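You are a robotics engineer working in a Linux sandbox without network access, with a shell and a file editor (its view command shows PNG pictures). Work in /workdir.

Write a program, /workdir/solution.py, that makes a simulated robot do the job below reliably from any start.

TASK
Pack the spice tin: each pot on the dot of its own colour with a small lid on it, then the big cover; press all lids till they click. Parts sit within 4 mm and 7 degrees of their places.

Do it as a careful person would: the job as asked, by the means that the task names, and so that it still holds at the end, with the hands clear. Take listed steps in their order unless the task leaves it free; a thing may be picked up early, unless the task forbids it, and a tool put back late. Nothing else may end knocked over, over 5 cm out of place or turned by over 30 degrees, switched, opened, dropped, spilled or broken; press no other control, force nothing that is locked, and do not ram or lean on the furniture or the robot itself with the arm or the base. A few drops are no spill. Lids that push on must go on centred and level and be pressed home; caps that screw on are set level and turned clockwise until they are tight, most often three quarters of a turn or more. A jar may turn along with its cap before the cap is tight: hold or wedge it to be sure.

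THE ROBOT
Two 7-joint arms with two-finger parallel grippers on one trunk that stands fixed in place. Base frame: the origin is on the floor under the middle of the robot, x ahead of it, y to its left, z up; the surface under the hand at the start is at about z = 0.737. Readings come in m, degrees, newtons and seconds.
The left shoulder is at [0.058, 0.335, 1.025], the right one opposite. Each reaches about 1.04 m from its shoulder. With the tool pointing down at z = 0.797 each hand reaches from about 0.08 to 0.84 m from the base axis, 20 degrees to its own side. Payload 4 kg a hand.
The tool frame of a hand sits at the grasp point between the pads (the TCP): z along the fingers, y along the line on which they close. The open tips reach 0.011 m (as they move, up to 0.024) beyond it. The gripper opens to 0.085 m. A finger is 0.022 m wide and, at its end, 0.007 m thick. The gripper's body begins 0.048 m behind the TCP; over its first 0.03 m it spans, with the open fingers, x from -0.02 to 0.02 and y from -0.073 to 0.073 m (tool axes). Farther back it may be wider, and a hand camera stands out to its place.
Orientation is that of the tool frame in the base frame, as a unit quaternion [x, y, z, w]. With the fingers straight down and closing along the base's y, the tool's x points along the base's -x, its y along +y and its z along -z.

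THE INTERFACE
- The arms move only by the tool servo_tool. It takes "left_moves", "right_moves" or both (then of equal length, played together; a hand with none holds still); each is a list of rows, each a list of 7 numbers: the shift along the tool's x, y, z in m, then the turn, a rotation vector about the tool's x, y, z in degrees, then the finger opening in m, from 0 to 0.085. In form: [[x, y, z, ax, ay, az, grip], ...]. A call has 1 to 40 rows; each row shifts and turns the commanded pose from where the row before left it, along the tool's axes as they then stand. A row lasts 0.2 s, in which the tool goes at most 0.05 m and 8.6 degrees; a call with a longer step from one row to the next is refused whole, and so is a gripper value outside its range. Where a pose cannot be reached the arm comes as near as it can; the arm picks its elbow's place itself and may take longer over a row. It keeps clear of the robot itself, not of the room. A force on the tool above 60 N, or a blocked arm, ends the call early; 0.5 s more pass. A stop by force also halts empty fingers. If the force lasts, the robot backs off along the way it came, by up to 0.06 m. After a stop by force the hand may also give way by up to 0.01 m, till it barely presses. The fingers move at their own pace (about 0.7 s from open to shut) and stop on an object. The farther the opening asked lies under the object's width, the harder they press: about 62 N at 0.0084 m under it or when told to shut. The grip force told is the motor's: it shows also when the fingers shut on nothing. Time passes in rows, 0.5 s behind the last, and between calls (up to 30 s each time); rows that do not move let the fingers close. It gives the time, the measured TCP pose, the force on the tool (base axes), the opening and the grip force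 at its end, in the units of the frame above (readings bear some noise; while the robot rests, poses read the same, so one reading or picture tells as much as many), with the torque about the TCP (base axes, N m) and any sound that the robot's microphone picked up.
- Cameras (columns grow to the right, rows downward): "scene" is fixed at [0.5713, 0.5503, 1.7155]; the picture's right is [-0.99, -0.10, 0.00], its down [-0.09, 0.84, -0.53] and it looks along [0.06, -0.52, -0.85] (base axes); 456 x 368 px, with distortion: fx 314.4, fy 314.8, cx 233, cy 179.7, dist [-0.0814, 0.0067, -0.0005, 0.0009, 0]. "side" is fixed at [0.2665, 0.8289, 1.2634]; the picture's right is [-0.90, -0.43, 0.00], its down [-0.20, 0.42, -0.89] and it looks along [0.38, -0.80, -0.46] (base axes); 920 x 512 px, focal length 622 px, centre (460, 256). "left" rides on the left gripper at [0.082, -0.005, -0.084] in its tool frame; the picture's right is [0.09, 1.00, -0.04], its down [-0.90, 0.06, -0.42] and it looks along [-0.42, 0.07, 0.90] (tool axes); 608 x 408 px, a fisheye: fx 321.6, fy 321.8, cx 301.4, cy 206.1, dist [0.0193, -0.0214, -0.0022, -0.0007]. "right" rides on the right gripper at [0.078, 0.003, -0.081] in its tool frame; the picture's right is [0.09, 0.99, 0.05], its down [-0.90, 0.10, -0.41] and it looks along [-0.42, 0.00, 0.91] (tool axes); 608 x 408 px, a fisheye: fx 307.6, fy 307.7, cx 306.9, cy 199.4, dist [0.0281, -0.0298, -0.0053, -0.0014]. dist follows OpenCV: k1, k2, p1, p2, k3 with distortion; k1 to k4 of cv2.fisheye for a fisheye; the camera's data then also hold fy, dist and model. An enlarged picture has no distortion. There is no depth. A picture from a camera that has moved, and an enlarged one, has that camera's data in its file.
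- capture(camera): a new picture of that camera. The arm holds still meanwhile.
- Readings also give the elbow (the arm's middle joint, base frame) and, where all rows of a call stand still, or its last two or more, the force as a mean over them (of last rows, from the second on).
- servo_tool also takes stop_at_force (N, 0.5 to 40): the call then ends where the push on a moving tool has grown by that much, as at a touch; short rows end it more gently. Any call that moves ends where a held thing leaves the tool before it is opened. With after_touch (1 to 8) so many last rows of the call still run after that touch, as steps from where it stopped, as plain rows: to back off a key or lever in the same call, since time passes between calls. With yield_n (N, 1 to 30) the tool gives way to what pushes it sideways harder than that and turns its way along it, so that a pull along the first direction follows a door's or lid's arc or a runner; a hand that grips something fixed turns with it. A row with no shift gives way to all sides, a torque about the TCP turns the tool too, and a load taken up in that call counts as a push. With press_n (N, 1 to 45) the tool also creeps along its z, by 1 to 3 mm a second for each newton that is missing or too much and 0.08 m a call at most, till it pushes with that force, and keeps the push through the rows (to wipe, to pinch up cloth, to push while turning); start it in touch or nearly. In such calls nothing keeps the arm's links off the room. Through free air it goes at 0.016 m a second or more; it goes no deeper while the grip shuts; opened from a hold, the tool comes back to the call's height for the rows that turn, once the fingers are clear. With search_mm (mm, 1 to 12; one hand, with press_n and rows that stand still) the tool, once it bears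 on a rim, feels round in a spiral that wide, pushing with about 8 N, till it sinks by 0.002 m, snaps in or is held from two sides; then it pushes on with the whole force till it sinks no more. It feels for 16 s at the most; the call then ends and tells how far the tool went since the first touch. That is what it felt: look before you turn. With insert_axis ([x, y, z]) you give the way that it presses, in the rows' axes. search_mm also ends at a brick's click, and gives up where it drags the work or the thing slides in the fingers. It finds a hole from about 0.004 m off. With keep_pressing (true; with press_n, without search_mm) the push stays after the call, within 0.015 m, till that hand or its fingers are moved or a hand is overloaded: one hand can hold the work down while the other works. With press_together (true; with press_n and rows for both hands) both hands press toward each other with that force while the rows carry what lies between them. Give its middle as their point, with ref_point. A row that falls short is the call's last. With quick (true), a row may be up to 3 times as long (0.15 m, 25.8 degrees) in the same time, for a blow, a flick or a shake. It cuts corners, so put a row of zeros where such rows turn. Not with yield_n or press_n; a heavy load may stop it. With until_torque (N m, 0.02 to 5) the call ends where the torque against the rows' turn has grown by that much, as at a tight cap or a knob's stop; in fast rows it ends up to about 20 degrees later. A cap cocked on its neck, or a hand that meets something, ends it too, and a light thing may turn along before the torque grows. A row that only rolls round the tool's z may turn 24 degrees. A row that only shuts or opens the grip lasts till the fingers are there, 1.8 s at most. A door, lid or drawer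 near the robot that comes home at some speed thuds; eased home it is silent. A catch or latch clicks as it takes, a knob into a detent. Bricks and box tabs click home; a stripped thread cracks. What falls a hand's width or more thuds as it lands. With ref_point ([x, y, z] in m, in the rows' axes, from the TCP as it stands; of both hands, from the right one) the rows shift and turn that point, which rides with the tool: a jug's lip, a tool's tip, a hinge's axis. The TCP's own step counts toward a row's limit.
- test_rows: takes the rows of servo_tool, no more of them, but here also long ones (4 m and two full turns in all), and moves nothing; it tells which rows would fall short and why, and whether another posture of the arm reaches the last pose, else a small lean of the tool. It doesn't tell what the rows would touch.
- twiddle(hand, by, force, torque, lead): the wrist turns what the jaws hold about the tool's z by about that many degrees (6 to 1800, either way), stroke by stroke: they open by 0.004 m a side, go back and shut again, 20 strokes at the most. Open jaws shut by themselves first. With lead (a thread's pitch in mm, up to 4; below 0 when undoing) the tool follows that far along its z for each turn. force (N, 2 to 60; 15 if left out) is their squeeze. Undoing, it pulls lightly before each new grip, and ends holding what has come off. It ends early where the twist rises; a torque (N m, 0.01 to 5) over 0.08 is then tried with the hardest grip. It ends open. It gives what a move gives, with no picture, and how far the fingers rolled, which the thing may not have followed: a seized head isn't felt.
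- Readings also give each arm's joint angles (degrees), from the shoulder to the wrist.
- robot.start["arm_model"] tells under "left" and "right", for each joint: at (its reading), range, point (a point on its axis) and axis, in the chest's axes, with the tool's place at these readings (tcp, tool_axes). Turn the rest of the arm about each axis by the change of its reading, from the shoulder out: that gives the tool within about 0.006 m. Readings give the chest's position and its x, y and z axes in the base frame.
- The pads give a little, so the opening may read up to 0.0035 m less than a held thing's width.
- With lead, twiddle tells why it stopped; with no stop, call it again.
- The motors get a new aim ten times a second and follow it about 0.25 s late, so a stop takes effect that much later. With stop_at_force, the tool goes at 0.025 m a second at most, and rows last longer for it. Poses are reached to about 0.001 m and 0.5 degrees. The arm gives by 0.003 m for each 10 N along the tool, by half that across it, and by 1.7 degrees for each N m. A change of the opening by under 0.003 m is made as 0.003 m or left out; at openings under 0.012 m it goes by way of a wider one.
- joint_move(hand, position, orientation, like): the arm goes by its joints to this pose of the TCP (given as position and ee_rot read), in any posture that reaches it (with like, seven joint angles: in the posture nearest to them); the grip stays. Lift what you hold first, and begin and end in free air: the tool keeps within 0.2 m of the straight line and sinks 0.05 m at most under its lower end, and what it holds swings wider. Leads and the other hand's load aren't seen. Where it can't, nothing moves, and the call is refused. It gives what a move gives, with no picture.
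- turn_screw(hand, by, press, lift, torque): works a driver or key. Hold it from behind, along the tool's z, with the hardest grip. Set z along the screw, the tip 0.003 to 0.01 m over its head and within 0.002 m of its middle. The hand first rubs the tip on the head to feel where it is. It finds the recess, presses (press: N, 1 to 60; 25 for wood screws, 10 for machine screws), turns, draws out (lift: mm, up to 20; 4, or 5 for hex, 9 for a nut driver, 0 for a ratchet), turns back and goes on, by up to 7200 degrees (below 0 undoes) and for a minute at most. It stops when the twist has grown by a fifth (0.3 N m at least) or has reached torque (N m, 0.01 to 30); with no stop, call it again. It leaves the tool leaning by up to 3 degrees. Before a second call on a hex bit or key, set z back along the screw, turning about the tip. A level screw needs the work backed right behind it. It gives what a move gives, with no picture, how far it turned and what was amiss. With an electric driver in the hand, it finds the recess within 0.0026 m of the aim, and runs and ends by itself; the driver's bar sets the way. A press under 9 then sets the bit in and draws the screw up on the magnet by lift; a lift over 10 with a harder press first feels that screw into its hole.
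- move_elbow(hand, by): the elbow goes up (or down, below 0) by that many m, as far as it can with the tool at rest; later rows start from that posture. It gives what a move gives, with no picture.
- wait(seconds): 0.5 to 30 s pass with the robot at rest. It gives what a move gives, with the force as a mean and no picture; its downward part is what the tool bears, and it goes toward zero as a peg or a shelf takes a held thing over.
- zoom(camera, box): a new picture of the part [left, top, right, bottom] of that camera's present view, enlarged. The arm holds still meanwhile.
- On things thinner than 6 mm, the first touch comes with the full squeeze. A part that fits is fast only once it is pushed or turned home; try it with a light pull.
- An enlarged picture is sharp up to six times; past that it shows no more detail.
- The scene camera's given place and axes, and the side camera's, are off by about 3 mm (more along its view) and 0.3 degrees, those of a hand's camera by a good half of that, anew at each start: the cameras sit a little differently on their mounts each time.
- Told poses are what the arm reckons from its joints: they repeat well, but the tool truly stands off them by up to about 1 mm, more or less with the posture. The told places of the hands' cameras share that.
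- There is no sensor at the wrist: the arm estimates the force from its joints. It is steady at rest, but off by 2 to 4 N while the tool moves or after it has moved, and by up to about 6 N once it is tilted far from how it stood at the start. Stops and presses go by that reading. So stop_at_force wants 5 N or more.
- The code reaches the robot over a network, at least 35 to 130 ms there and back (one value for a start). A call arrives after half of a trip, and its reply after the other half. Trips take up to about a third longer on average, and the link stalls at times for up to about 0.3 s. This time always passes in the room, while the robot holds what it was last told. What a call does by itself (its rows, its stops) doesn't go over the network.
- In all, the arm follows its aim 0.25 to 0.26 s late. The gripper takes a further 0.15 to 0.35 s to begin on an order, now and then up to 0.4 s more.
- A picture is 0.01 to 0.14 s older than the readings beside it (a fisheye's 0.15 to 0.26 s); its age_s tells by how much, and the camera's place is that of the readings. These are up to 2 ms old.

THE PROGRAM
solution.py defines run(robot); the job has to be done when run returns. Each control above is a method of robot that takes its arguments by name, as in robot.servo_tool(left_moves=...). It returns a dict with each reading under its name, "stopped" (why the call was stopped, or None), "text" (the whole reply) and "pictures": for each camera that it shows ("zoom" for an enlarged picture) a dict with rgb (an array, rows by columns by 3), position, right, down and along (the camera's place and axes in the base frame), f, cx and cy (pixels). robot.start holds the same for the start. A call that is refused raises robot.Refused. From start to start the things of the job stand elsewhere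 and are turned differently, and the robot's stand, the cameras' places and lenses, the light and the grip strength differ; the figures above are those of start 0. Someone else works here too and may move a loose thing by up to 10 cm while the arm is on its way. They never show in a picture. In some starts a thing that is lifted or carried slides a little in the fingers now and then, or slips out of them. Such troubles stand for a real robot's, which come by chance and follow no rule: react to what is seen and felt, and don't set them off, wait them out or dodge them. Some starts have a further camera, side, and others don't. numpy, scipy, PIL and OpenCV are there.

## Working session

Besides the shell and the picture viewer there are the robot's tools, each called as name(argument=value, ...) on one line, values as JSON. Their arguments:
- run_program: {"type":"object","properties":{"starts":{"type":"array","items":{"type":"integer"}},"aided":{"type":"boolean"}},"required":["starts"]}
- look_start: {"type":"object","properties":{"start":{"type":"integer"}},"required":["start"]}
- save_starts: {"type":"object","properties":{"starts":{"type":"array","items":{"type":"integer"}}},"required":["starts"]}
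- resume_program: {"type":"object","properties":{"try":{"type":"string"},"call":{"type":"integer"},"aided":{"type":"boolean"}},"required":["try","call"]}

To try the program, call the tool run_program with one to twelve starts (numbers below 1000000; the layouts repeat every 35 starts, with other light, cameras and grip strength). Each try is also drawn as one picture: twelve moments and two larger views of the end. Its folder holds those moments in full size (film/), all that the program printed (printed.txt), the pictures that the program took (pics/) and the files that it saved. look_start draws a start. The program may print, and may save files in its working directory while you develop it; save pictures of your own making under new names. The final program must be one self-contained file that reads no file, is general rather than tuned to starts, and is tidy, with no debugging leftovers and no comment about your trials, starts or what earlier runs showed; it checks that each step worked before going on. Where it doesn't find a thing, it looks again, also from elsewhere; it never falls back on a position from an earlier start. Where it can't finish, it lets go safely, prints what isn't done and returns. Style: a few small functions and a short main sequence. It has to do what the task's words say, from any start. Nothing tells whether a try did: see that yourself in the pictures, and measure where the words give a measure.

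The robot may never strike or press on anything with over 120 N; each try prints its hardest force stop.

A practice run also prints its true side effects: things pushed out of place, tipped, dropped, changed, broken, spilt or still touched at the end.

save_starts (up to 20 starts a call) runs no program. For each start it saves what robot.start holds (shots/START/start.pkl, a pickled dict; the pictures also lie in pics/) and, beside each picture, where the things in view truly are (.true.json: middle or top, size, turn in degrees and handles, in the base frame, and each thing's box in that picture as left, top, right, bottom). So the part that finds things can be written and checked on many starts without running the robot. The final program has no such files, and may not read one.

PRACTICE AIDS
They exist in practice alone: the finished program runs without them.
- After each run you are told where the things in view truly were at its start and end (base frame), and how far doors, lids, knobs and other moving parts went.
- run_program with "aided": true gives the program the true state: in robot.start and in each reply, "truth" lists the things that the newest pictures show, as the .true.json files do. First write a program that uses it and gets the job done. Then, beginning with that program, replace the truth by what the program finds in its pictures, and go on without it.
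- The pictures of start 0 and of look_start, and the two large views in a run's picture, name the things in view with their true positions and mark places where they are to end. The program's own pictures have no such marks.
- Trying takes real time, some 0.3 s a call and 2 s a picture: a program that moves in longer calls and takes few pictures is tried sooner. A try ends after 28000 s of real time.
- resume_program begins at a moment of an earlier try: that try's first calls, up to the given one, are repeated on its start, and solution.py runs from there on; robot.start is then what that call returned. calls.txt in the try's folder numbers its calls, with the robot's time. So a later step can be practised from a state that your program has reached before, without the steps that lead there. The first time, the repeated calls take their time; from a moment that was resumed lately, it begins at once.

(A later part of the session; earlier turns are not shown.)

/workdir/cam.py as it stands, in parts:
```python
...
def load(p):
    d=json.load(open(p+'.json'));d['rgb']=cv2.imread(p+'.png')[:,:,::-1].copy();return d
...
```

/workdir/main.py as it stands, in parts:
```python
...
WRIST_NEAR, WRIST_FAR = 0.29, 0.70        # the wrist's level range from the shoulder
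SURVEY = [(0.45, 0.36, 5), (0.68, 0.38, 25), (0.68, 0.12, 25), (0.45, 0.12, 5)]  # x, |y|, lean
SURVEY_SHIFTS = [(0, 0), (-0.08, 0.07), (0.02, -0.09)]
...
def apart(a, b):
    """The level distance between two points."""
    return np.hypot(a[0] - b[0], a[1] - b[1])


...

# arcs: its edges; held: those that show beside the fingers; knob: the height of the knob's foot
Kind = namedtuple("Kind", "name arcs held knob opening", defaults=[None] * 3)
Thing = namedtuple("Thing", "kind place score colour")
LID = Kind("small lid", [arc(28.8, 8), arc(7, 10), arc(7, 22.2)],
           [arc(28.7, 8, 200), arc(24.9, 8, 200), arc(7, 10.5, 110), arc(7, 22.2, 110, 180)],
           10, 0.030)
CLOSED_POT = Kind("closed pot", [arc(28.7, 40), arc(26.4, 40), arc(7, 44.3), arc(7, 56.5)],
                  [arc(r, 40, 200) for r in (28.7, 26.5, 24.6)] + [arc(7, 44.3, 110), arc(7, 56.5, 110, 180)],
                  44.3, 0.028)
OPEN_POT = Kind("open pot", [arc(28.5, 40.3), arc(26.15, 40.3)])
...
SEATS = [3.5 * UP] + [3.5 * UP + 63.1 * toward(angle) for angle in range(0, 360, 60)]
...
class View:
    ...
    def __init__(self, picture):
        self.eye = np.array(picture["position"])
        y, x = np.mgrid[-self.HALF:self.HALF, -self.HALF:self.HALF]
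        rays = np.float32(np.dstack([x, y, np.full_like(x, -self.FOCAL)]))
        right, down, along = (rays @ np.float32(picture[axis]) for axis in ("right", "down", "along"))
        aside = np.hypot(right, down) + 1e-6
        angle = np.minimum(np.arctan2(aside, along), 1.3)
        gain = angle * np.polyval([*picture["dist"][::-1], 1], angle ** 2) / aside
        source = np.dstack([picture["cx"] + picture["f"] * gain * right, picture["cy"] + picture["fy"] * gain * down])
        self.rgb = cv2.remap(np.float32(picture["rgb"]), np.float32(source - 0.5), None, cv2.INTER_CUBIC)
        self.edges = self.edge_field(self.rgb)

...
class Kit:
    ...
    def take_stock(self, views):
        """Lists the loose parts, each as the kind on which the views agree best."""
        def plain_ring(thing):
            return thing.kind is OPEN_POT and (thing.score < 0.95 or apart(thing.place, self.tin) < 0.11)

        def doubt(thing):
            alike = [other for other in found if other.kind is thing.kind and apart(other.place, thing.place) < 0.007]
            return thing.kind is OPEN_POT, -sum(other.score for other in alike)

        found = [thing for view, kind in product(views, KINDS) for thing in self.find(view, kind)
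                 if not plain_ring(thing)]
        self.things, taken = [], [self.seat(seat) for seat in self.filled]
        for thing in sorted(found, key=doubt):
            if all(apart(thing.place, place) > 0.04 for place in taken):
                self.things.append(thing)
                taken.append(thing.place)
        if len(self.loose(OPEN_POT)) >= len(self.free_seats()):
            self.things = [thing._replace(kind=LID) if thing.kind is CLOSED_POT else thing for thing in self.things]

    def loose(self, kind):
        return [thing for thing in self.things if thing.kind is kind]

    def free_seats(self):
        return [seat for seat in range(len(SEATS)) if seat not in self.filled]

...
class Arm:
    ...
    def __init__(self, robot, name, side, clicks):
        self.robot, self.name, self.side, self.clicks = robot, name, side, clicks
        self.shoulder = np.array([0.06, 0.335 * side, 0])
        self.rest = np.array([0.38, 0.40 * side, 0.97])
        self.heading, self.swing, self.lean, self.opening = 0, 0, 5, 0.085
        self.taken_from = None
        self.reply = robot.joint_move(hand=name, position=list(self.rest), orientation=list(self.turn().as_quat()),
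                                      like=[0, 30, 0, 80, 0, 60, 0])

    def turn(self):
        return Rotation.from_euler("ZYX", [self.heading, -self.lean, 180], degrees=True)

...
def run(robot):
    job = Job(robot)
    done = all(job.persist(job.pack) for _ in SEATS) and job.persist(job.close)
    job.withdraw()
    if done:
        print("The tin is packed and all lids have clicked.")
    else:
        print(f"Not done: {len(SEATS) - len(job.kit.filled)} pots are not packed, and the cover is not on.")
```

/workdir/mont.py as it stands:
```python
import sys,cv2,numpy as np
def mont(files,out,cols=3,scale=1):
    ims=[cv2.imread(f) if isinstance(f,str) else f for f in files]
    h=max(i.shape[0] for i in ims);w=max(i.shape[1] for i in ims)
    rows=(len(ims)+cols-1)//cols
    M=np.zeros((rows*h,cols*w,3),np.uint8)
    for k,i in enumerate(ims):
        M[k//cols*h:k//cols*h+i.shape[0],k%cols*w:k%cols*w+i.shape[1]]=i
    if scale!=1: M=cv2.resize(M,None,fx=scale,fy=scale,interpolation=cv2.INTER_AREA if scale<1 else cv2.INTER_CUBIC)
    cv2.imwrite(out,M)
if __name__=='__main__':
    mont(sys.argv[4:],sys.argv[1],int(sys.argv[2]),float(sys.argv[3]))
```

```bash
cd /workdir && grep -E "close" runs/017_start202/printed.txt | sed -E 's/persist>//' | cut -c1-220 | tail -22; echo; grep -E "close" runs/017_start205/printed.txt | sed -E 's/persist>//' | cut -c1-220 | tail -10
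python - <<'E'
import glob,json,os,numpy as np
for s in (201,202,205,207):
    d=f'runs/016_start{s}'
    calls={int(l.split()[0]):l.split()[1:] for l in open(d+'/calls.txt')}
    P=[(int(os.path.basename(f)[:3]),os.path.basename(f)[4:-5],json.load(open(f))) for f in sorted(glob.glob(d+'/pics/*.json'))][4:]
    prev=None
    for i,(n,c,j) in enumerate(P):
        hi=j['position'][2]>1.06
        if hi and prev is not None and not prev[3] and i>12:
            print(s,'last look',prev[0],prev[1],np.round(prev[2]['position'],3),'-> sweep look',n,[ (k,calls[k][0]) for k in range(prev[0]-3,n-1)])
        prev=(n,c,j,hi)
E
```

```text
  TOUCH lower closed pot [ 1.2 -0.4 -1.7] lean=5
  TOUCH lower closed pot [ 0.8 -0.1 -2.2] lean=10
  TOUCH lower closed pot [ 1.4 -0.3 -1.2] lean=5
  TOUCH lower closed pot [ 0.8  0.2 -0.2] lean=5
  TOUCH lower closed pot [ 0.6 -0.2  0.8] lean=5
  TOUCH lower closed pot [0.1 0.2 0.3] lean=5
  TOUCH lower closed pot [ 1.5  0.1 -1.7] lean=13
r close>grasp>move t=466.5 tip=[ 0.7349 -0.3391  0.8424] h=-0 l=5  F=[-0.4, 3.0, -2.3] w=0.0461 J=[ 2 55  9 51 -8 69  4] ['stops so far: 1']
r close>grasp>move t=467.9 tip=[ 0.7364 -0.3398  0.7903] h=-0 l=5  F=[-1.3, 1.2, -1.4] w=0.0461 J=[ 2 59  8 54 -8 63  4] ['stops so far: 1']
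r close>grasp>touch t=470.5 tip=[ 0.7368 -0.3388  0.7595] h=-0 l=5  F=[-1.7, 1.3, -1.0] w=0.0461 J=[ 2 61  8 56 -8 59  5] ['stops so far: 1', 'stopped in row 2 (right hand): the force on the tool changed by as much as wa
r close>grasp>move t=471.7 tip=[ 0.7359 -0.34    0.7611] h=-0 l=5  F=[-0.7, 1.2, -1.3] w=0.0461 J=[ 2 61  8 56 -8 59  5] ['stops so far: 1']
r close>grasp>grip t=473.6 tip=[ 0.7359 -0.34    0.7623] h=-0 l=5  F=[-1.1, 1.8, 0.6] w=0.0262 J=[ 2 60  8 56 -8 59  5] ['stops so far: 1']
r close>lower>move t=479.7 tip=[ 0.6859 -0.0154  0.8419] h=27 l=5  F=[0.8, 1.1, -2.8] w=0.0262 J=[27 60  3 40 -3 74  2] ['stops so far: 1']
r close>lower>touch t=481.6 tip=[ 0.6874 -0.0144  0.8189] h=27 l=5  F=[-0.8, 0.6, -1.6] w=0.0262 J=[28 62  3 42 -2 71  2] ['stops so far: 1', 'stopped in row 2 (right hand): the force on the tool changed by as much as wa
r close>press t=483.0 tip=[ 0.687  -0.0146  0.8184] h=27 l=5 12 F=[0.2, 1.6, 10.0] w=0.0262 J=[27 61  2 44 -2 70  2] ['stops so far: 1']
r close>press t=484.4 tip=[ 0.687  -0.0148  0.8183] h=27 l=5 22 F=[3.2, 2.6, 18.0] w=0.0262 J=[27 60  2 46 -2 68  2] ['stops so far: 1']
r close>press t=485.8 tip=[ 0.6874 -0.0147  0.8181] h=27 l=5 33 F=[1.9, 2.4, 30.0] w=0.0262 J=[28 60  2 47 -2 66  2] ['stops so far: 1']
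r close>press t=487.7 tip=[ 0.6868 -0.0148  0.8166] h=27 l=5 45 F=[0.6, 0.0, -1.4] w=0.0262 J=[27 59  2 49 -2 65  2] ['heard: snap', 'stops so far: 2', 'stopped in row 4 (right hand): the arm was blocked; the commanded p
r close>let_go>grip t=488.9 tip=[ 0.6878 -0.0143  0.8156] h=27 l=5  F=[1.7, 1.1, -2.6] w=0.0413 J=[27 59  2 48 -2 65  2] ['stops so far: 2']

r close>grasp>touch t=474.9 tip=[ 0.7112 -0.3443  0.7536] h=-1 l=5  F=[-0.3, -0.4, 2.7] w=0.0464 J=[  5  58  14  64 -15  55  10] ['stopped in row 2 (right hand): the force on the tool changed by as much as was asked; the
r close>grasp>move t=476.1 tip=[ 0.7115 -0.344   0.7555] h=-1 l=5  F=[1.0, 0.0, -0.1] w=0.0464 J=[  5  58  14  64 -15  55  10] []
r close>grasp>grip t=477.6 tip=[ 0.7114 -0.3442  0.7561] h=-1 l=5  F=[1.3, -1.2, 0.4] w=0.026 J=[  5  58  14  64 -15  55  10] []
r close>lower>move t=483.3 tip=[0.6537 0.0008 0.8381] h=30 l=5  F=[0.5, -0.2, -1.2] w=0.0256 J=[32 56 10 50 -9 69  5] []
r close>lower>touch t=485.4 tip=[0.6548 0.0013 0.812 ] h=30 l=5  F=[0.2, -0.2, 1.6] w=0.0256 J=[32 58  9 51 -9 66  5] ['stopped in row 2 (right hand): the force on the tool changed by as much as was asked; the commanded 
r close>press t=486.8 tip=[0.6536 0.0009 0.8121] h=30 l=5 12 F=[3.3, 1.6, 8.4] w=0.0256 J=[32 58  9 52 -9 66  5] []
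r close>press t=488.1 tip=[0.6535 0.0008 0.812 ] h=30 l=5 22 F=[4.2, 2.3, 18.1] w=0.0256 J=[32 58  9 52 -9 65  5] []
r close>press t=489.5 tip=[0.6536 0.0008 0.8109] h=30 l=5 33 F=[5.5, 1.4, 30.2] w=0.0256 J=[33 57  9 54 -9 64  5] ['heard: snap']
r close>press t=491.7 tip=[0.6542 0.001  0.811 ] h=30 l=5 2 F=[1.5, 0.9, -1.1] w=0.0256 J=[32 57  9 53 -9 64  5] []
r close>let_go>grip t=492.9 tip=[0.654  0.0011 0.8115] h=30 l=5  F=[-0.3, -0.3, 0.1] w=0.0405 J=[32 58  9 52 -9 66  5] []
201 last look 129 right [ 0.638 -0.263  0.892] -> sweep look 139 [(126, '208.4'), (127, '208.5'), (128, '210.8'), (129, '210.8'), (130, '216.5'), (131, '220.5'), (132, '220.6'), (133, '222.0'), (134, '223.4'), (135, '223.5'), (136, '225.1'), (137, '229.0')]
201 last look 162 left [ 0.496 -0.228  0.885] -> sweep look 166 [(159, '260.2'), (160, '262.6'), (161, '263.8'), (162, '265.1'), (163, '266.7'), (164, '269.3')]
202 last look 140 right [ 0.406 -0.004  0.952] -> sweep look 146 [(137, '224.2'), (138, '225.5'), (139, '226.9'), (140, '227.0'), (141, '229.4'), (142, '230.6'), (143, '231.9'), (144, '233.6')]
205 last look 70 right [ 0.47  -0.234  0.9  ] -> sweep look 82 [(67, '116.3'), (68, '118.8'), (69, '118.8'), (70, '121.0'), (71, '121.1'), (72, '123.8'), (73, '125.3'), (74, '125.4'), (75, '127.6'), (76, '127.7'), (77, '130.1'), (78, '130.2'), (79, '132.4'), (80, '132.5')]
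207 last look 103 right [ 0.414 -0.008  0.961] -> sweep look 109 [(100, '163.7'), (101, '163.8'), (102, '166.1'), (103, '166.2'), (104, '171.7'), (105, '174.7'), (106, '174.8'), (107, '176.2')]
207 last look 207 right [ 0.683 -0.276  0.914] -> sweep look 211 [(204, '331.6'), (205, '333.3'), (206, '334.5'), (207, '337.9'), (208, '339.4'), (209, '339.5')]
207 last look 239 right [ 0.416 -0.009  0.964] -> sweep look 245 [(236, '380.9'), (237, '382.5'), (238, '385.7'), (239, '387.3'), (240, '390.3'), (241, '390.5'), (242, '392.2'), (243, '396.6')]
```

```bash
cd /workdir && cat > ev10.py <<'E'
import glob,json,os,sys,numpy as np,cv2
from mont import mont
ims=[]
for d in sys.argv[1:]:
    calls=[l.split() for l in open(d+'/calls.txt')]
    caps=[i for i,c in enumerate(calls) if c[3]=='capture']
    F=sorted(glob.glob(d+'/pics/*.json'));F=[f for f in F if not os.path.basename(f).startswith('000')]
    assert len(F)==len(caps),(len(F),len(caps))
    J=[json.load(open(f)) for f in F]
    for i in range(12,len(F)):
        if J[i]['position'][2]>1.06 and J[i-1]['position'][2]<=1.06:
            print(d,i-1,F[i-1][-14:],np.round(J[i-1]['position'],3),[round(float(calls[k][1])-float(calls[k-1][1]),1) for k in range(caps[i-2],caps[i]+1)])
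            im=cv2.imread(F[i-1][:-5]+'.png');cv2.putText(im,f'{d[-3:]} {i-1}',(40,20),0,.6,(0,255,255),2);ims.append(im)
mont(ims,'v/empty.png',3,0.8)
E
python ev10.py runs/016_start20{1,2,5,7}
```

```text
runs/016_start201 27 129_right.json [ 0.638 -0.263  0.892] [0.1, 1.3, 1.4, 0.1, 2.3, 1.2, 1.3, 1.4, 1.9, 1.2, 2.8, 1.6, 0.0]
runs/016_start201 37 /162_left.json [ 0.496 -0.228  0.885] [0.1, 1.4, 1.4, 0.1, 1.6, 3.9, 0.1]
runs/016_start202 28 140_right.json [ 0.406 -0.004  0.952] [0.1, 2.5, 1.2, 1.4, 1.6, 2.3, 0.1, 1.5, 1.7, 3.4, 1.6, 0.0]
runs/016_start205 17 070_right.json [ 0.47  -0.234  0.9  ] [0.0, 1.4, 1.3, 0.1, 2.7, 1.1, 1.4, 1.5, 2.4, 1.2, 3.7, 1.6, 0.0]
runs/016_start207 23 103_right.json [ 0.414 -0.008  0.961] [0.1, 2.7, 1.2, 1.2, 1.6, 2.6, 0.1, 1.4, 1.2, 3.4, 1.6, 0.1]
runs/016_start207 46 207_right.json [ 0.683 -0.276  0.914] [0.1, 1.4, 1.5, 0.1, 1.7, 2.4, 1.6, 0.1]
runs/016_start207 57 239_right.json [ 0.416 -0.009  0.964] [0.1, 2.8, 1.2, 1.2, 1.6, 2.6, 0.1, 1.7, 1.2, 3.4, 1.5, 0.1]
```

View /workdir/v/empty.png

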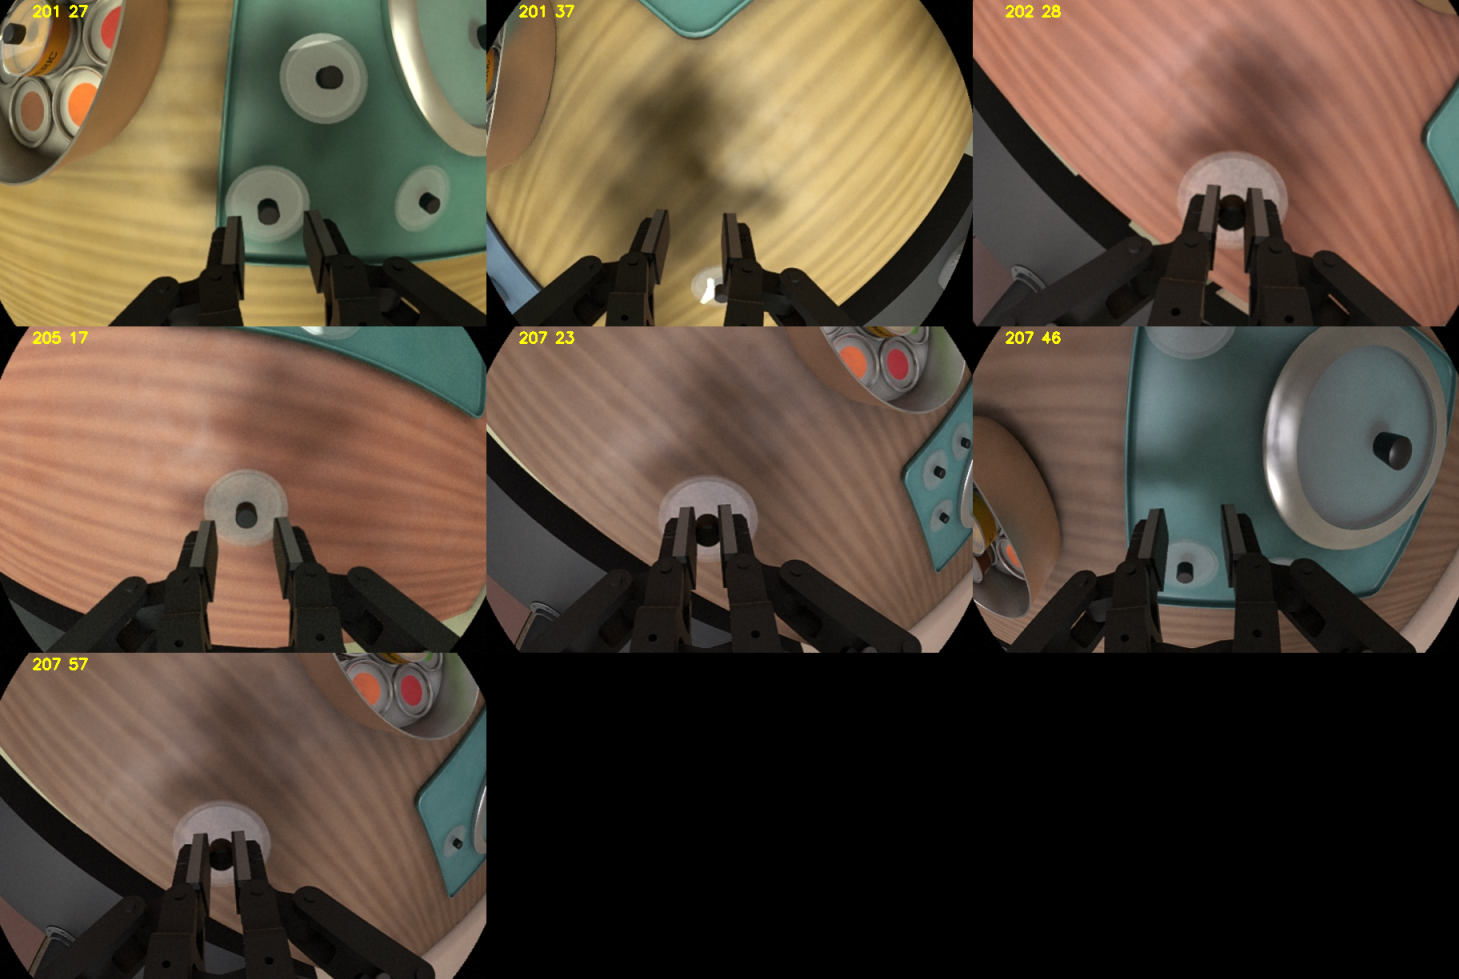

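```bash
cd /workdir && export OMP_NUM_THREADS=1 && python - <<'E'
import pickle,glob,numpy as np
for f in sorted(glob.glob('runs/01[57]_*/log.pkl')):
    L=pickle.load(open(f,'rb'))
    prev=None
    for i,l in enumerate(L):
        t=[t for t in l['truth'] if t['name']=='spice tin']
        if not t: continue
        c=np.array(t[0]['centre'])
        if prev is not None and np.linalg.norm(c-prev)>.0015: print(f[5:17],i,L[i-1]['tag'],'->',l['tag'],l['arm'],np.round((c-prev)*1000,1),'tip rel',np.round((l['tip']-c)[:2]*1000),'lean',round(l['tilt']),'head',round(l['heading']))
        prev=c
E
grep -n -B3 -A6 "TOUCH lower closed" runs/017_start202/printed.txt | sed -E 's/J=\[[^]]*\]//' | cut -c1-170 | head -50
```

```text
017_start202 57 lower closed pot -> pack left [2. 0. 0.] tip rel [ 39. -47.] lean 13 head -31
80-  TIN True [ 0.6745 -0.0122  0.7443] yaw=11.5 s=1.0318
81-l pack>lower>move t=82.9 tip=[ 0.6748 -0.0119  0.8779] h=-29 l=5  F=[-0.8, 1.0, 0.0] w=0.0144  ['stops so far: 1']
82-l pack>lower>touch t=87.3 tip=[ 0.676  -0.0127  0.7932] h=-29 l=5  F=[-0.6, -1.3, 2.3] w=0.0144  ['stops so far: 1', 'stopped in row 3 (left hand): the force on the to
83:  TOUCH lower closed pot [ 1.2 -0.4 -1.7] lean=5
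84-l pack>let_go>grip t=88.5 tip=[ 0.6759 -0.0126  0.7931] h=-29 l=5  F=[-0.9, -1.5, 1.1] w=0.0294  ['stops so far: 1']
85-l let_go>rise>move t=90.1 tip=[ 0.6752 -0.0126  0.8787] h=-29 l=5  F=[1.2, 0.8, 1.8] w=0.0294  ['stops so far: 1']
86-  LOOK 15
87-  TIN True [ 0.6754 -0.0124  0.7438] yaw=11.5 s=1.0318
88-  FIT pack score=1.06 at=[ 0.6757 -0.0123  0.7466] d=[ 0.4  0.1 -0.8]
89-===== filled [0]
--
115-  TIN True [ 0.6755 -0.0123  0.7441] yaw=11.5 s=1.0318
116-l pack>lower>move t=122.3 tip=[0.7391 0.0004 0.8786] h=-26 l=10  F=[-2.1, -2.0, -3.1] w=0.0144  ['stops so far: 1']
117-l pack>lower>touch t=126.8 tip=[0.7396 0.0004 0.7939] h=-26 l=10  F=[-0.8, -3.3, -1.0] w=0.0144  ['stops so far: 1', 'stopped in row 3 (left hand): the force on the t
118:  TOUCH lower closed pot [ 0.8 -0.1 -2.2] lean=10
119-l pack>let_go>grip t=128.0 tip=[0.7396 0.0005 0.7937] h=-26 l=10  F=[-1.1, -3.4, -1.3] w=0.0291  ['stops so far: 1']
120-l let_go>rise>move t=129.6 tip=[0.7389 0.0006 0.8778] h=-26 l=10  F=[0.0, -1.7, -2.2] w=0.0291  ['stops so far: 1']
121-  LOOK 20
122-  TIN True [ 0.6764 -0.0129  0.7444] yaw=11.5 s=1.0318
123-  FIT pack score=1.04 at=[0.7409 0.0002 0.748 ] d=[ 0.7  0.1 -0.1]
124-===== filled [0, 1]
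--
151-  TIN True [ 0.6768 -0.0131  0.7443] yaw=11.5 s=1.0318
152-l pack>lower>move t=163.4 tip=[0.697  0.0494 0.8779] h=-24 l=5  F=[0.0, -0.3, -0.1] w=0.0144  ['stops so far: 1']
153-l pack>lower>touch t=167.9 tip=[0.6982 0.0485 0.7932] h=-24 l=5  F=[-0.9, -1.1, 0.7] w=0.0144  ['stops so far: 1', 'stopped in row 3 (left hand): the force on the too
154:  TOUCH lower closed pot [ 1.4 -0.3 -1.2] lean=5
155-l pack>let_go>grip t=169.1 tip=[0.6971 0.0481 0.7931] h=-24 l=5  F=[-0.2, -0.9, -0.4] w=0.0291  ['stops so far: 1']
156-l let_go>rise>move t=170.7 tip=[0.6975 0.0487 0.878 ] h=-24 l=5  F=[-1.9, -1.6, 0.1] w=0.0291  ['stops so far: 1']
157-  LOOK 25
158-  TIN True [ 0.678  -0.0134  0.7446] yaw=11.5 s=1.0318
159-  FIT pack score=1.09 at=[0.6983 0.0477 0.7486] d=[-0.3 -0.7  0.4]
160-===== filled [0, 1, 2]
--
207-  TIN True [ 0.678  -0.0135  0.7433] yaw=11.5 s=1.0318
208-l pack>lower>move t=235.4 tip=[0.6344 0.0349 0.8773] h=-28 l=5  F=[-0.8, -2.1, -1.8] w=0.0144  ['stops so far: 1']
209-l pack>lower>touch t=239.8 tip=[0.6358 0.0352 0.7932] h=-28 l=5  F=[-1.3, -1.4, 1.3] w=0.0144  ['stops so far: 1', 'stopped in row 3 (left hand): the force on the too
210:  TOUCH lower closed pot [ 0.8  0.2 -0.2] lean=5
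211-l pack>let_go>grip t=241.2 tip=[0.6359 0.0352 0.7932] h=-28 l=5  F=[-1.2, -1.2, 0.9] w=0.0291  ['stops so far: 1']
212-l let_go>rise>move t=242.8 tip=[0.6355 0.0354 0.8766] h=-28 l=5  F=[-2.0, -1.1, 0.2] w=0.0291  ['stops so far: 1']
213-  LOOK 33
214-  TIN True [ 0.6779 -0.0138  0.7444] yaw=11.5 s=1.0318
215-  FIT pack score=1.19 at=[0.6357 0.0353 0.7472] d=[ 0.9  0.3 -0.8]
216-===== filled [0, 1, 2, 3]
--
262-  TIN True [ 0.6786 -0.0135  0.7425] yaw=11.5 s=1.0318
263-l pack>lower>move t=304.8 tip=[ 0.6141 -0.0257  0.8755] h=-33 l=5  F=[-2.5, -1.2, -0.7] w=0.0144  ['stops so far: 1']
264-l pack>lower>touch t=309.2 tip=[ 0.6147 -0.0261  0.7934] h=-33 l=5  F=[0.3, -0.4, 2.2] w=0.0144  ['stops so far: 1', 'stopped in row 3 (left hand): the force on the t
265:  TOUCH lower closed pot [ 0.6 -0.2  0.8] lean=5
266-l pack>let_go>grip t=310.6 tip=[ 0.6147 -0.0262  0.7933] h=-33 l=5  F=[0.4, -0.5, 1.3] w=0.0291  ['stops so far: 1']
267-l let_go>rise>move t=312.2 tip=[ 0.615  -0.0264  0.8758] h=-33 l=5  F=[-0.4, -0.5, 0.2] w=0.0288  ['stops so far: 1']
```

```bash
cd /workdir && f=$(ls shots/3/pics/*side*.true.json shots/3/pics/*scene*.true.json 2>/dev/null | head -1); python - "$f" <<'E'
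import json,sys
T=json.load(open(sys.argv[1]))
T=T if isinstance(T,list) else T.get('things',T)
seen=set()
for t in T:
    if t['name'] in seen: continue
    seen.add(t['name']);print(t)
E
```

```text
{'name': 'spice tin', 'centre': [0.678, 0.0, 0.768], 'size': [0.187, 0.187, 0.063], 'yaw': -78.0, 'tilt': 0, 'foot_top_z': [0.737, 0.8], 'box': [159, 153, 229, 220]}
{'name': 'turmeric pot', 'centre': [0.729, 0.372, 0.76], 'size': [0.054, 0.053, 0.038], 'yaw': -1.0, 'tilt': 0, 'foot_top_z': [0.741, 0.779], 'box': [182, 307, 208, 335]}
{'name': 'chilli pot', 'centre': [0.719, 0.297, 0.76], 'size': [0.054, 0.053, 0.038], 'yaw': 67.0, 'tilt': 0, 'foot_top_z': [0.741, 0.779], 'box': [183, 276, 207, 303]}
{'name': 'coriander pot', 'centre': [0.568, 0.216, 0.76], 'size': [0.054, 0.053, 0.038], 'yaw': -105.0, 'tilt': 0, 'foot_top_z': [0.741, 0.779], 'box': [241, 235, 264, 260]}
{'name': 'mustard pot', 'centre': [0.833, 0.236, 0.76], 'size': [0.054, 0.053, 0.038], 'yaw': -141.0, 'tilt': 0, 'foot_top_z': [0.741, 0.779], 'box': [130, 261, 155, 288]}
{'name': 'salt pot', 'centre': [0.685, 0.186, 0.76], 'size': [0.054, 0.053, 0.038], 'yaw': 30.0, 'tilt': 0, 'foot_top_z': [0.741, 0.779], 'box': [191, 232, 214, 258]}
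{'name': 'cumin pot', 'centre': [0.622, 0.33, 0.76], 'size': [0.054, 0.053, 0.038], 'yaw': 104.0, 'tilt': 0, 'foot_top_z': [0.741, 0.779], 'box': [228, 281, 252, 309]}
{'name': 'lentil pot', 'centre': [0.783, 0.163, 0.76], 'size': [0.054, 0.053, 0.038], 'yaw': 162.0, 'tilt': 0, 'foot_top_z': [0.741, 0.779], 'box': [150, 231, 173, 257]}
{'name': 'pot lid', 'centre': [0.517, 0.316, 0.747], 'size': [0.055, 0.055, 0.021], 'yaw': 53.0, 'tilt': 0, 'foot_top_z': [0.737, 0.758], 'box': [270, 273, 294, 296]}
{'name': 'tin cover', 'centre': [0.737, -0.305, 0.759], 'size': [0.196, 0.196, 0.036], 'yaw': 127.0, 'tilt': 0, 'foot_top_z': [0.741, 0.777], 'box': [147, 100, 194, 144]}
```

View /workdir/runs/016_start207/pics/000_side.png

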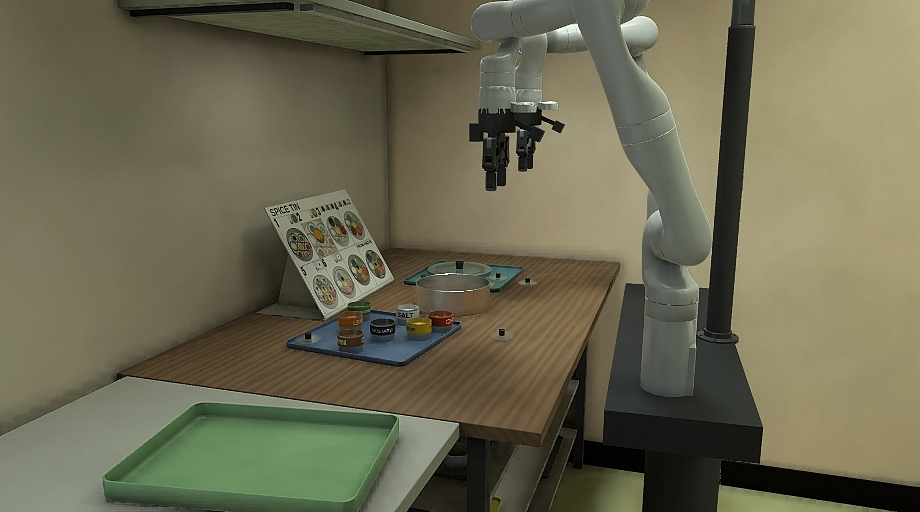

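```bash
cd /workdir && ls v pics | head -120; find runs -name "*zoom*.png" | head -20
```

```text
pics:

v:
O.pkl
O2.pkl
O3.pkl
a.png
b.png
c.png
empty.png
held102.png
runs/003_start0/pics/011_zoom.png
runs/003_start0/pics/022_zoom.png
runs/003_start0/pics/007_zoom.png
runs/003_start0/pics/001_zoom.png
runs/003_start0/pics/003_zoom.png
runs/003_start0/pics/002_zoom.png
runs/004_start0/pics/021_zoom.png
runs/004_start0/pics/033_zoom.png
runs/004_start0/pics/005_zoom.png
runs/004_start0/pics/071_zoom.png
runs/004_start0/pics/052_zoom.png
runs/004_start0/pics/062_zoom.png
runs/004_start0/pics/073_zoom.png
runs/004_start0/pics/068_zoom.png
runs/004_start0/pics/064_zoom.png
runs/004_start0/pics/056_zoom.png
runs/004_start0/pics/035_zoom.png
runs/004_start0/pics/027_zoom.png
runs/004_start0/pics/059_zoom.png
runs/004_start0/pics/043_zoom.png
```

```bash
cd /workdir && python mont.py v/a.png 2 1 runs/003_start0/pics/00{1,2,3,7}_zoom.png
```

```text
(no output)
```

View /workdir/v/a.png

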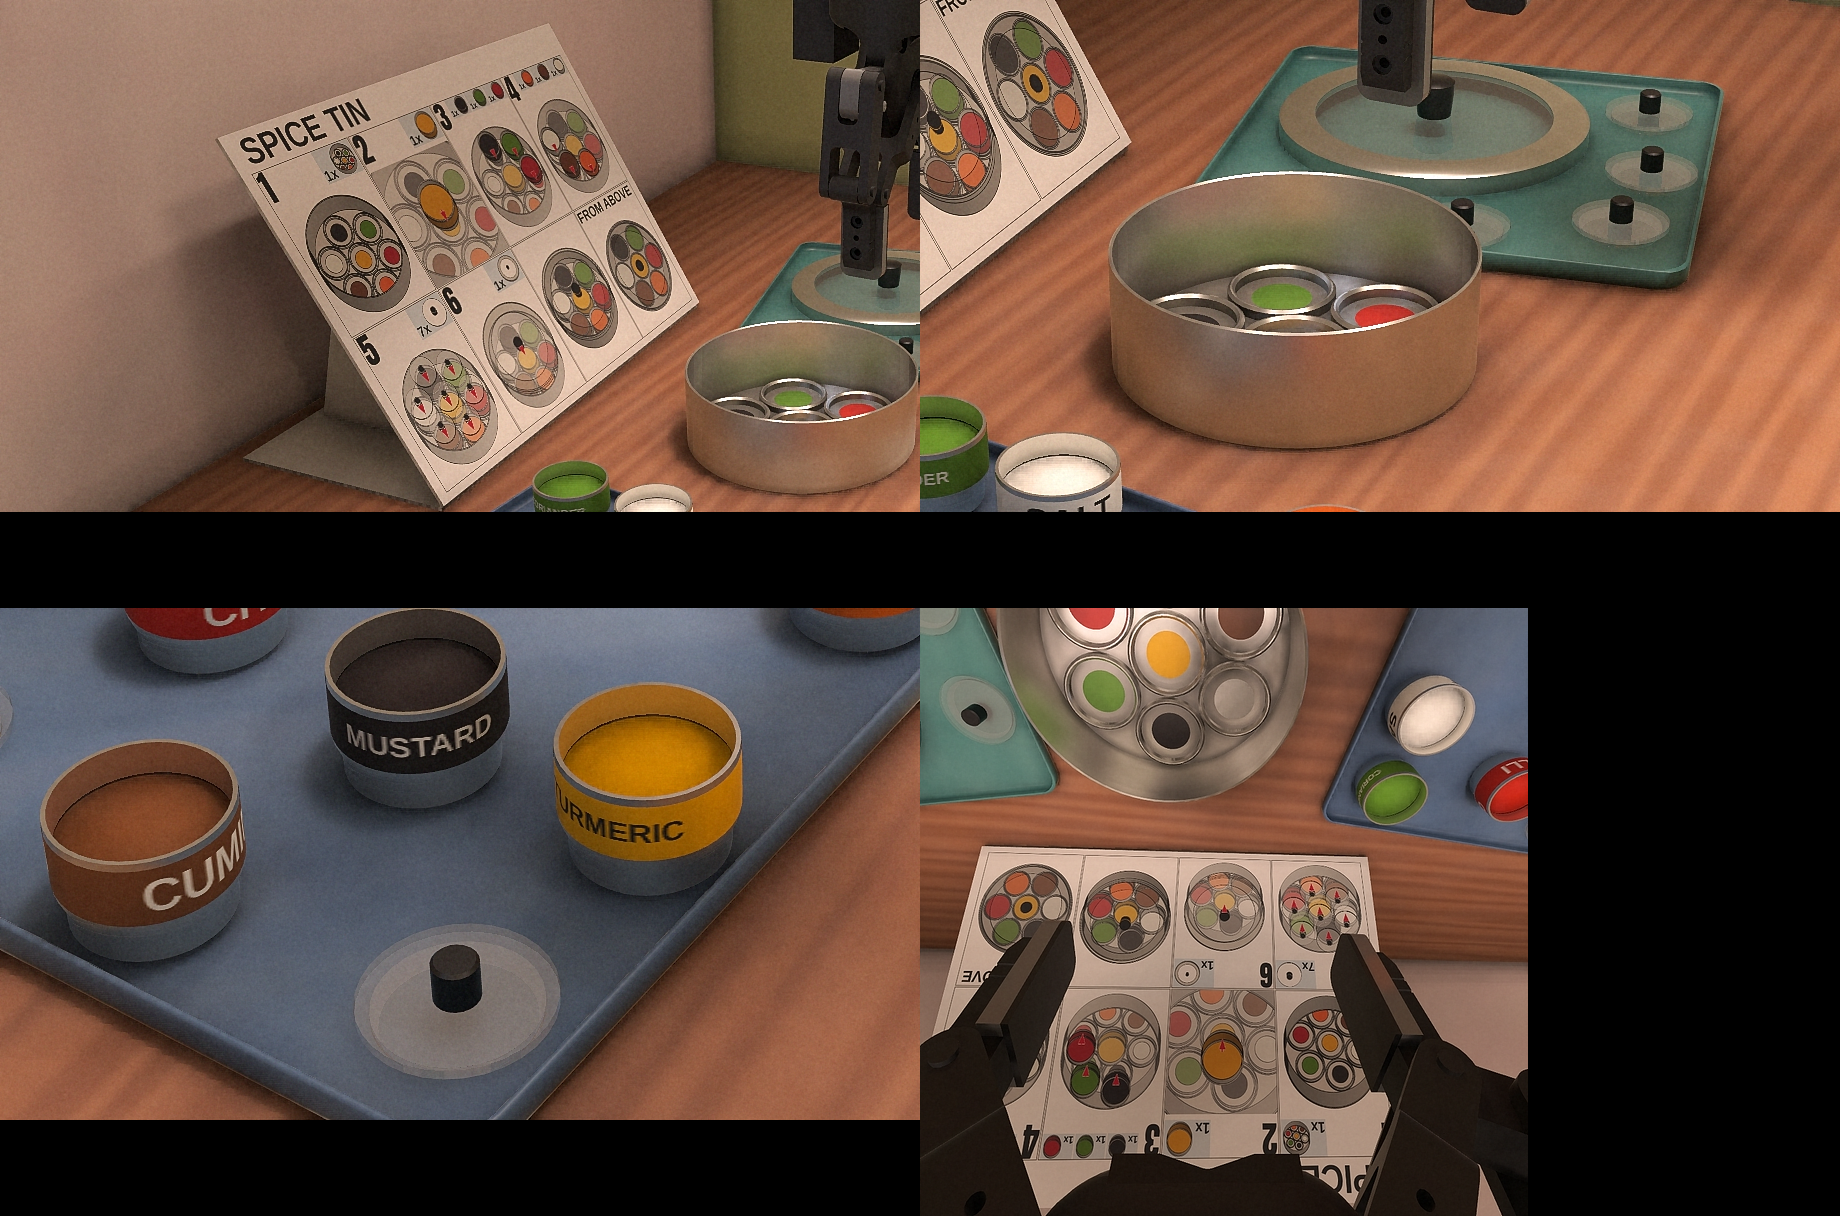

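```bash
cd /workdir && python - <<'E'
s=open('main.py').read()
def rep(a,b):
    global s
    assert s.count(a)==1,(a,s.count(a))
    s=s.replace(a,b)
rep('''        self.taken_from = None
        self.reply = robot.joint_move(hand=name, position=list(self.rest), orientation=list(self.turn().as_quat()),
                                      like=[0, 30, 0, 80, 0, 60, 0])
''','''        self.reply, self.taken_from = robot.start, None
        with suppress(robot.Refused):
            self.reply = robot.joint_move(hand=name, position=list(self.rest), like=ELBOW_UP,
                                          orientation=list(self.turn().as_quat()))
''')
rep('''SURVEY = [''','''ELBOW_UP = [0, 30, 0, 80, 0, 60, 0]       # joint angles
SURVEY = [''')
rep('''        source = np.dstack([picture["cx"] + picture["f"] * gain * right, picture["cy"] + picture["fy"] * gain * down])
''','''        source = np.dstack([picture["cx"] + picture["f"] * gain * right,
                            picture["cy"] + picture["fy"] * gain * down])
''')
rep('''            alike = [other for other in found if other.kind is thing.kind and apart(other.place, thing.place) < 0.007]
            return thing.kind is OPEN_POT, -sum(other.score for other in alike)
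''','''            there = [other for other in found if apart(other.place, thing.place) < 0.007]
            return thing.kind is OPEN_POT, -sum(other.score for other in there if other.kind is thing.kind)
''')
rep('''        if len(self.loose(OPEN_POT)) >= len(self.free_seats()):
            self.things = [thing._replace(kind=LID) if thing.kind is CLOSED_POT else thing for thing in self.things]
''','''        if len(self.loose(OPEN_POT)) >= len(self.free_seats()):  # so no loose pot can be closed
            self.things = [thing._replace(kind=LID) if thing.kind is CLOSED_POT else thing
                           for thing in self.things]
''')
rep('''        print(f"Not done: {len(SEATS) - len(job.kit.filled)} pots are not packed, and the cover is not on.")
''','''        left = len(job.kit.free_seats())
        print(f"Not done: {left} of {len(SEATS)} pots are still to be packed, and the cover to be pressed on.")
''')
rep('''# arcs: its edges; held: those that show beside the fingers; knob: the height of the knob's foot
''','''# arcs: its edges; held: those that show beside the fingers; knob: the height of the knob's foot;
# opening: of the fingers that come to take the knob, in m
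''')
open('main.py','w').write(s)
E
python -c "import main" && cp main.py solution.py && cp main.py main_v3.py && wc -l solution.py
```

```text
587 solution.py
```

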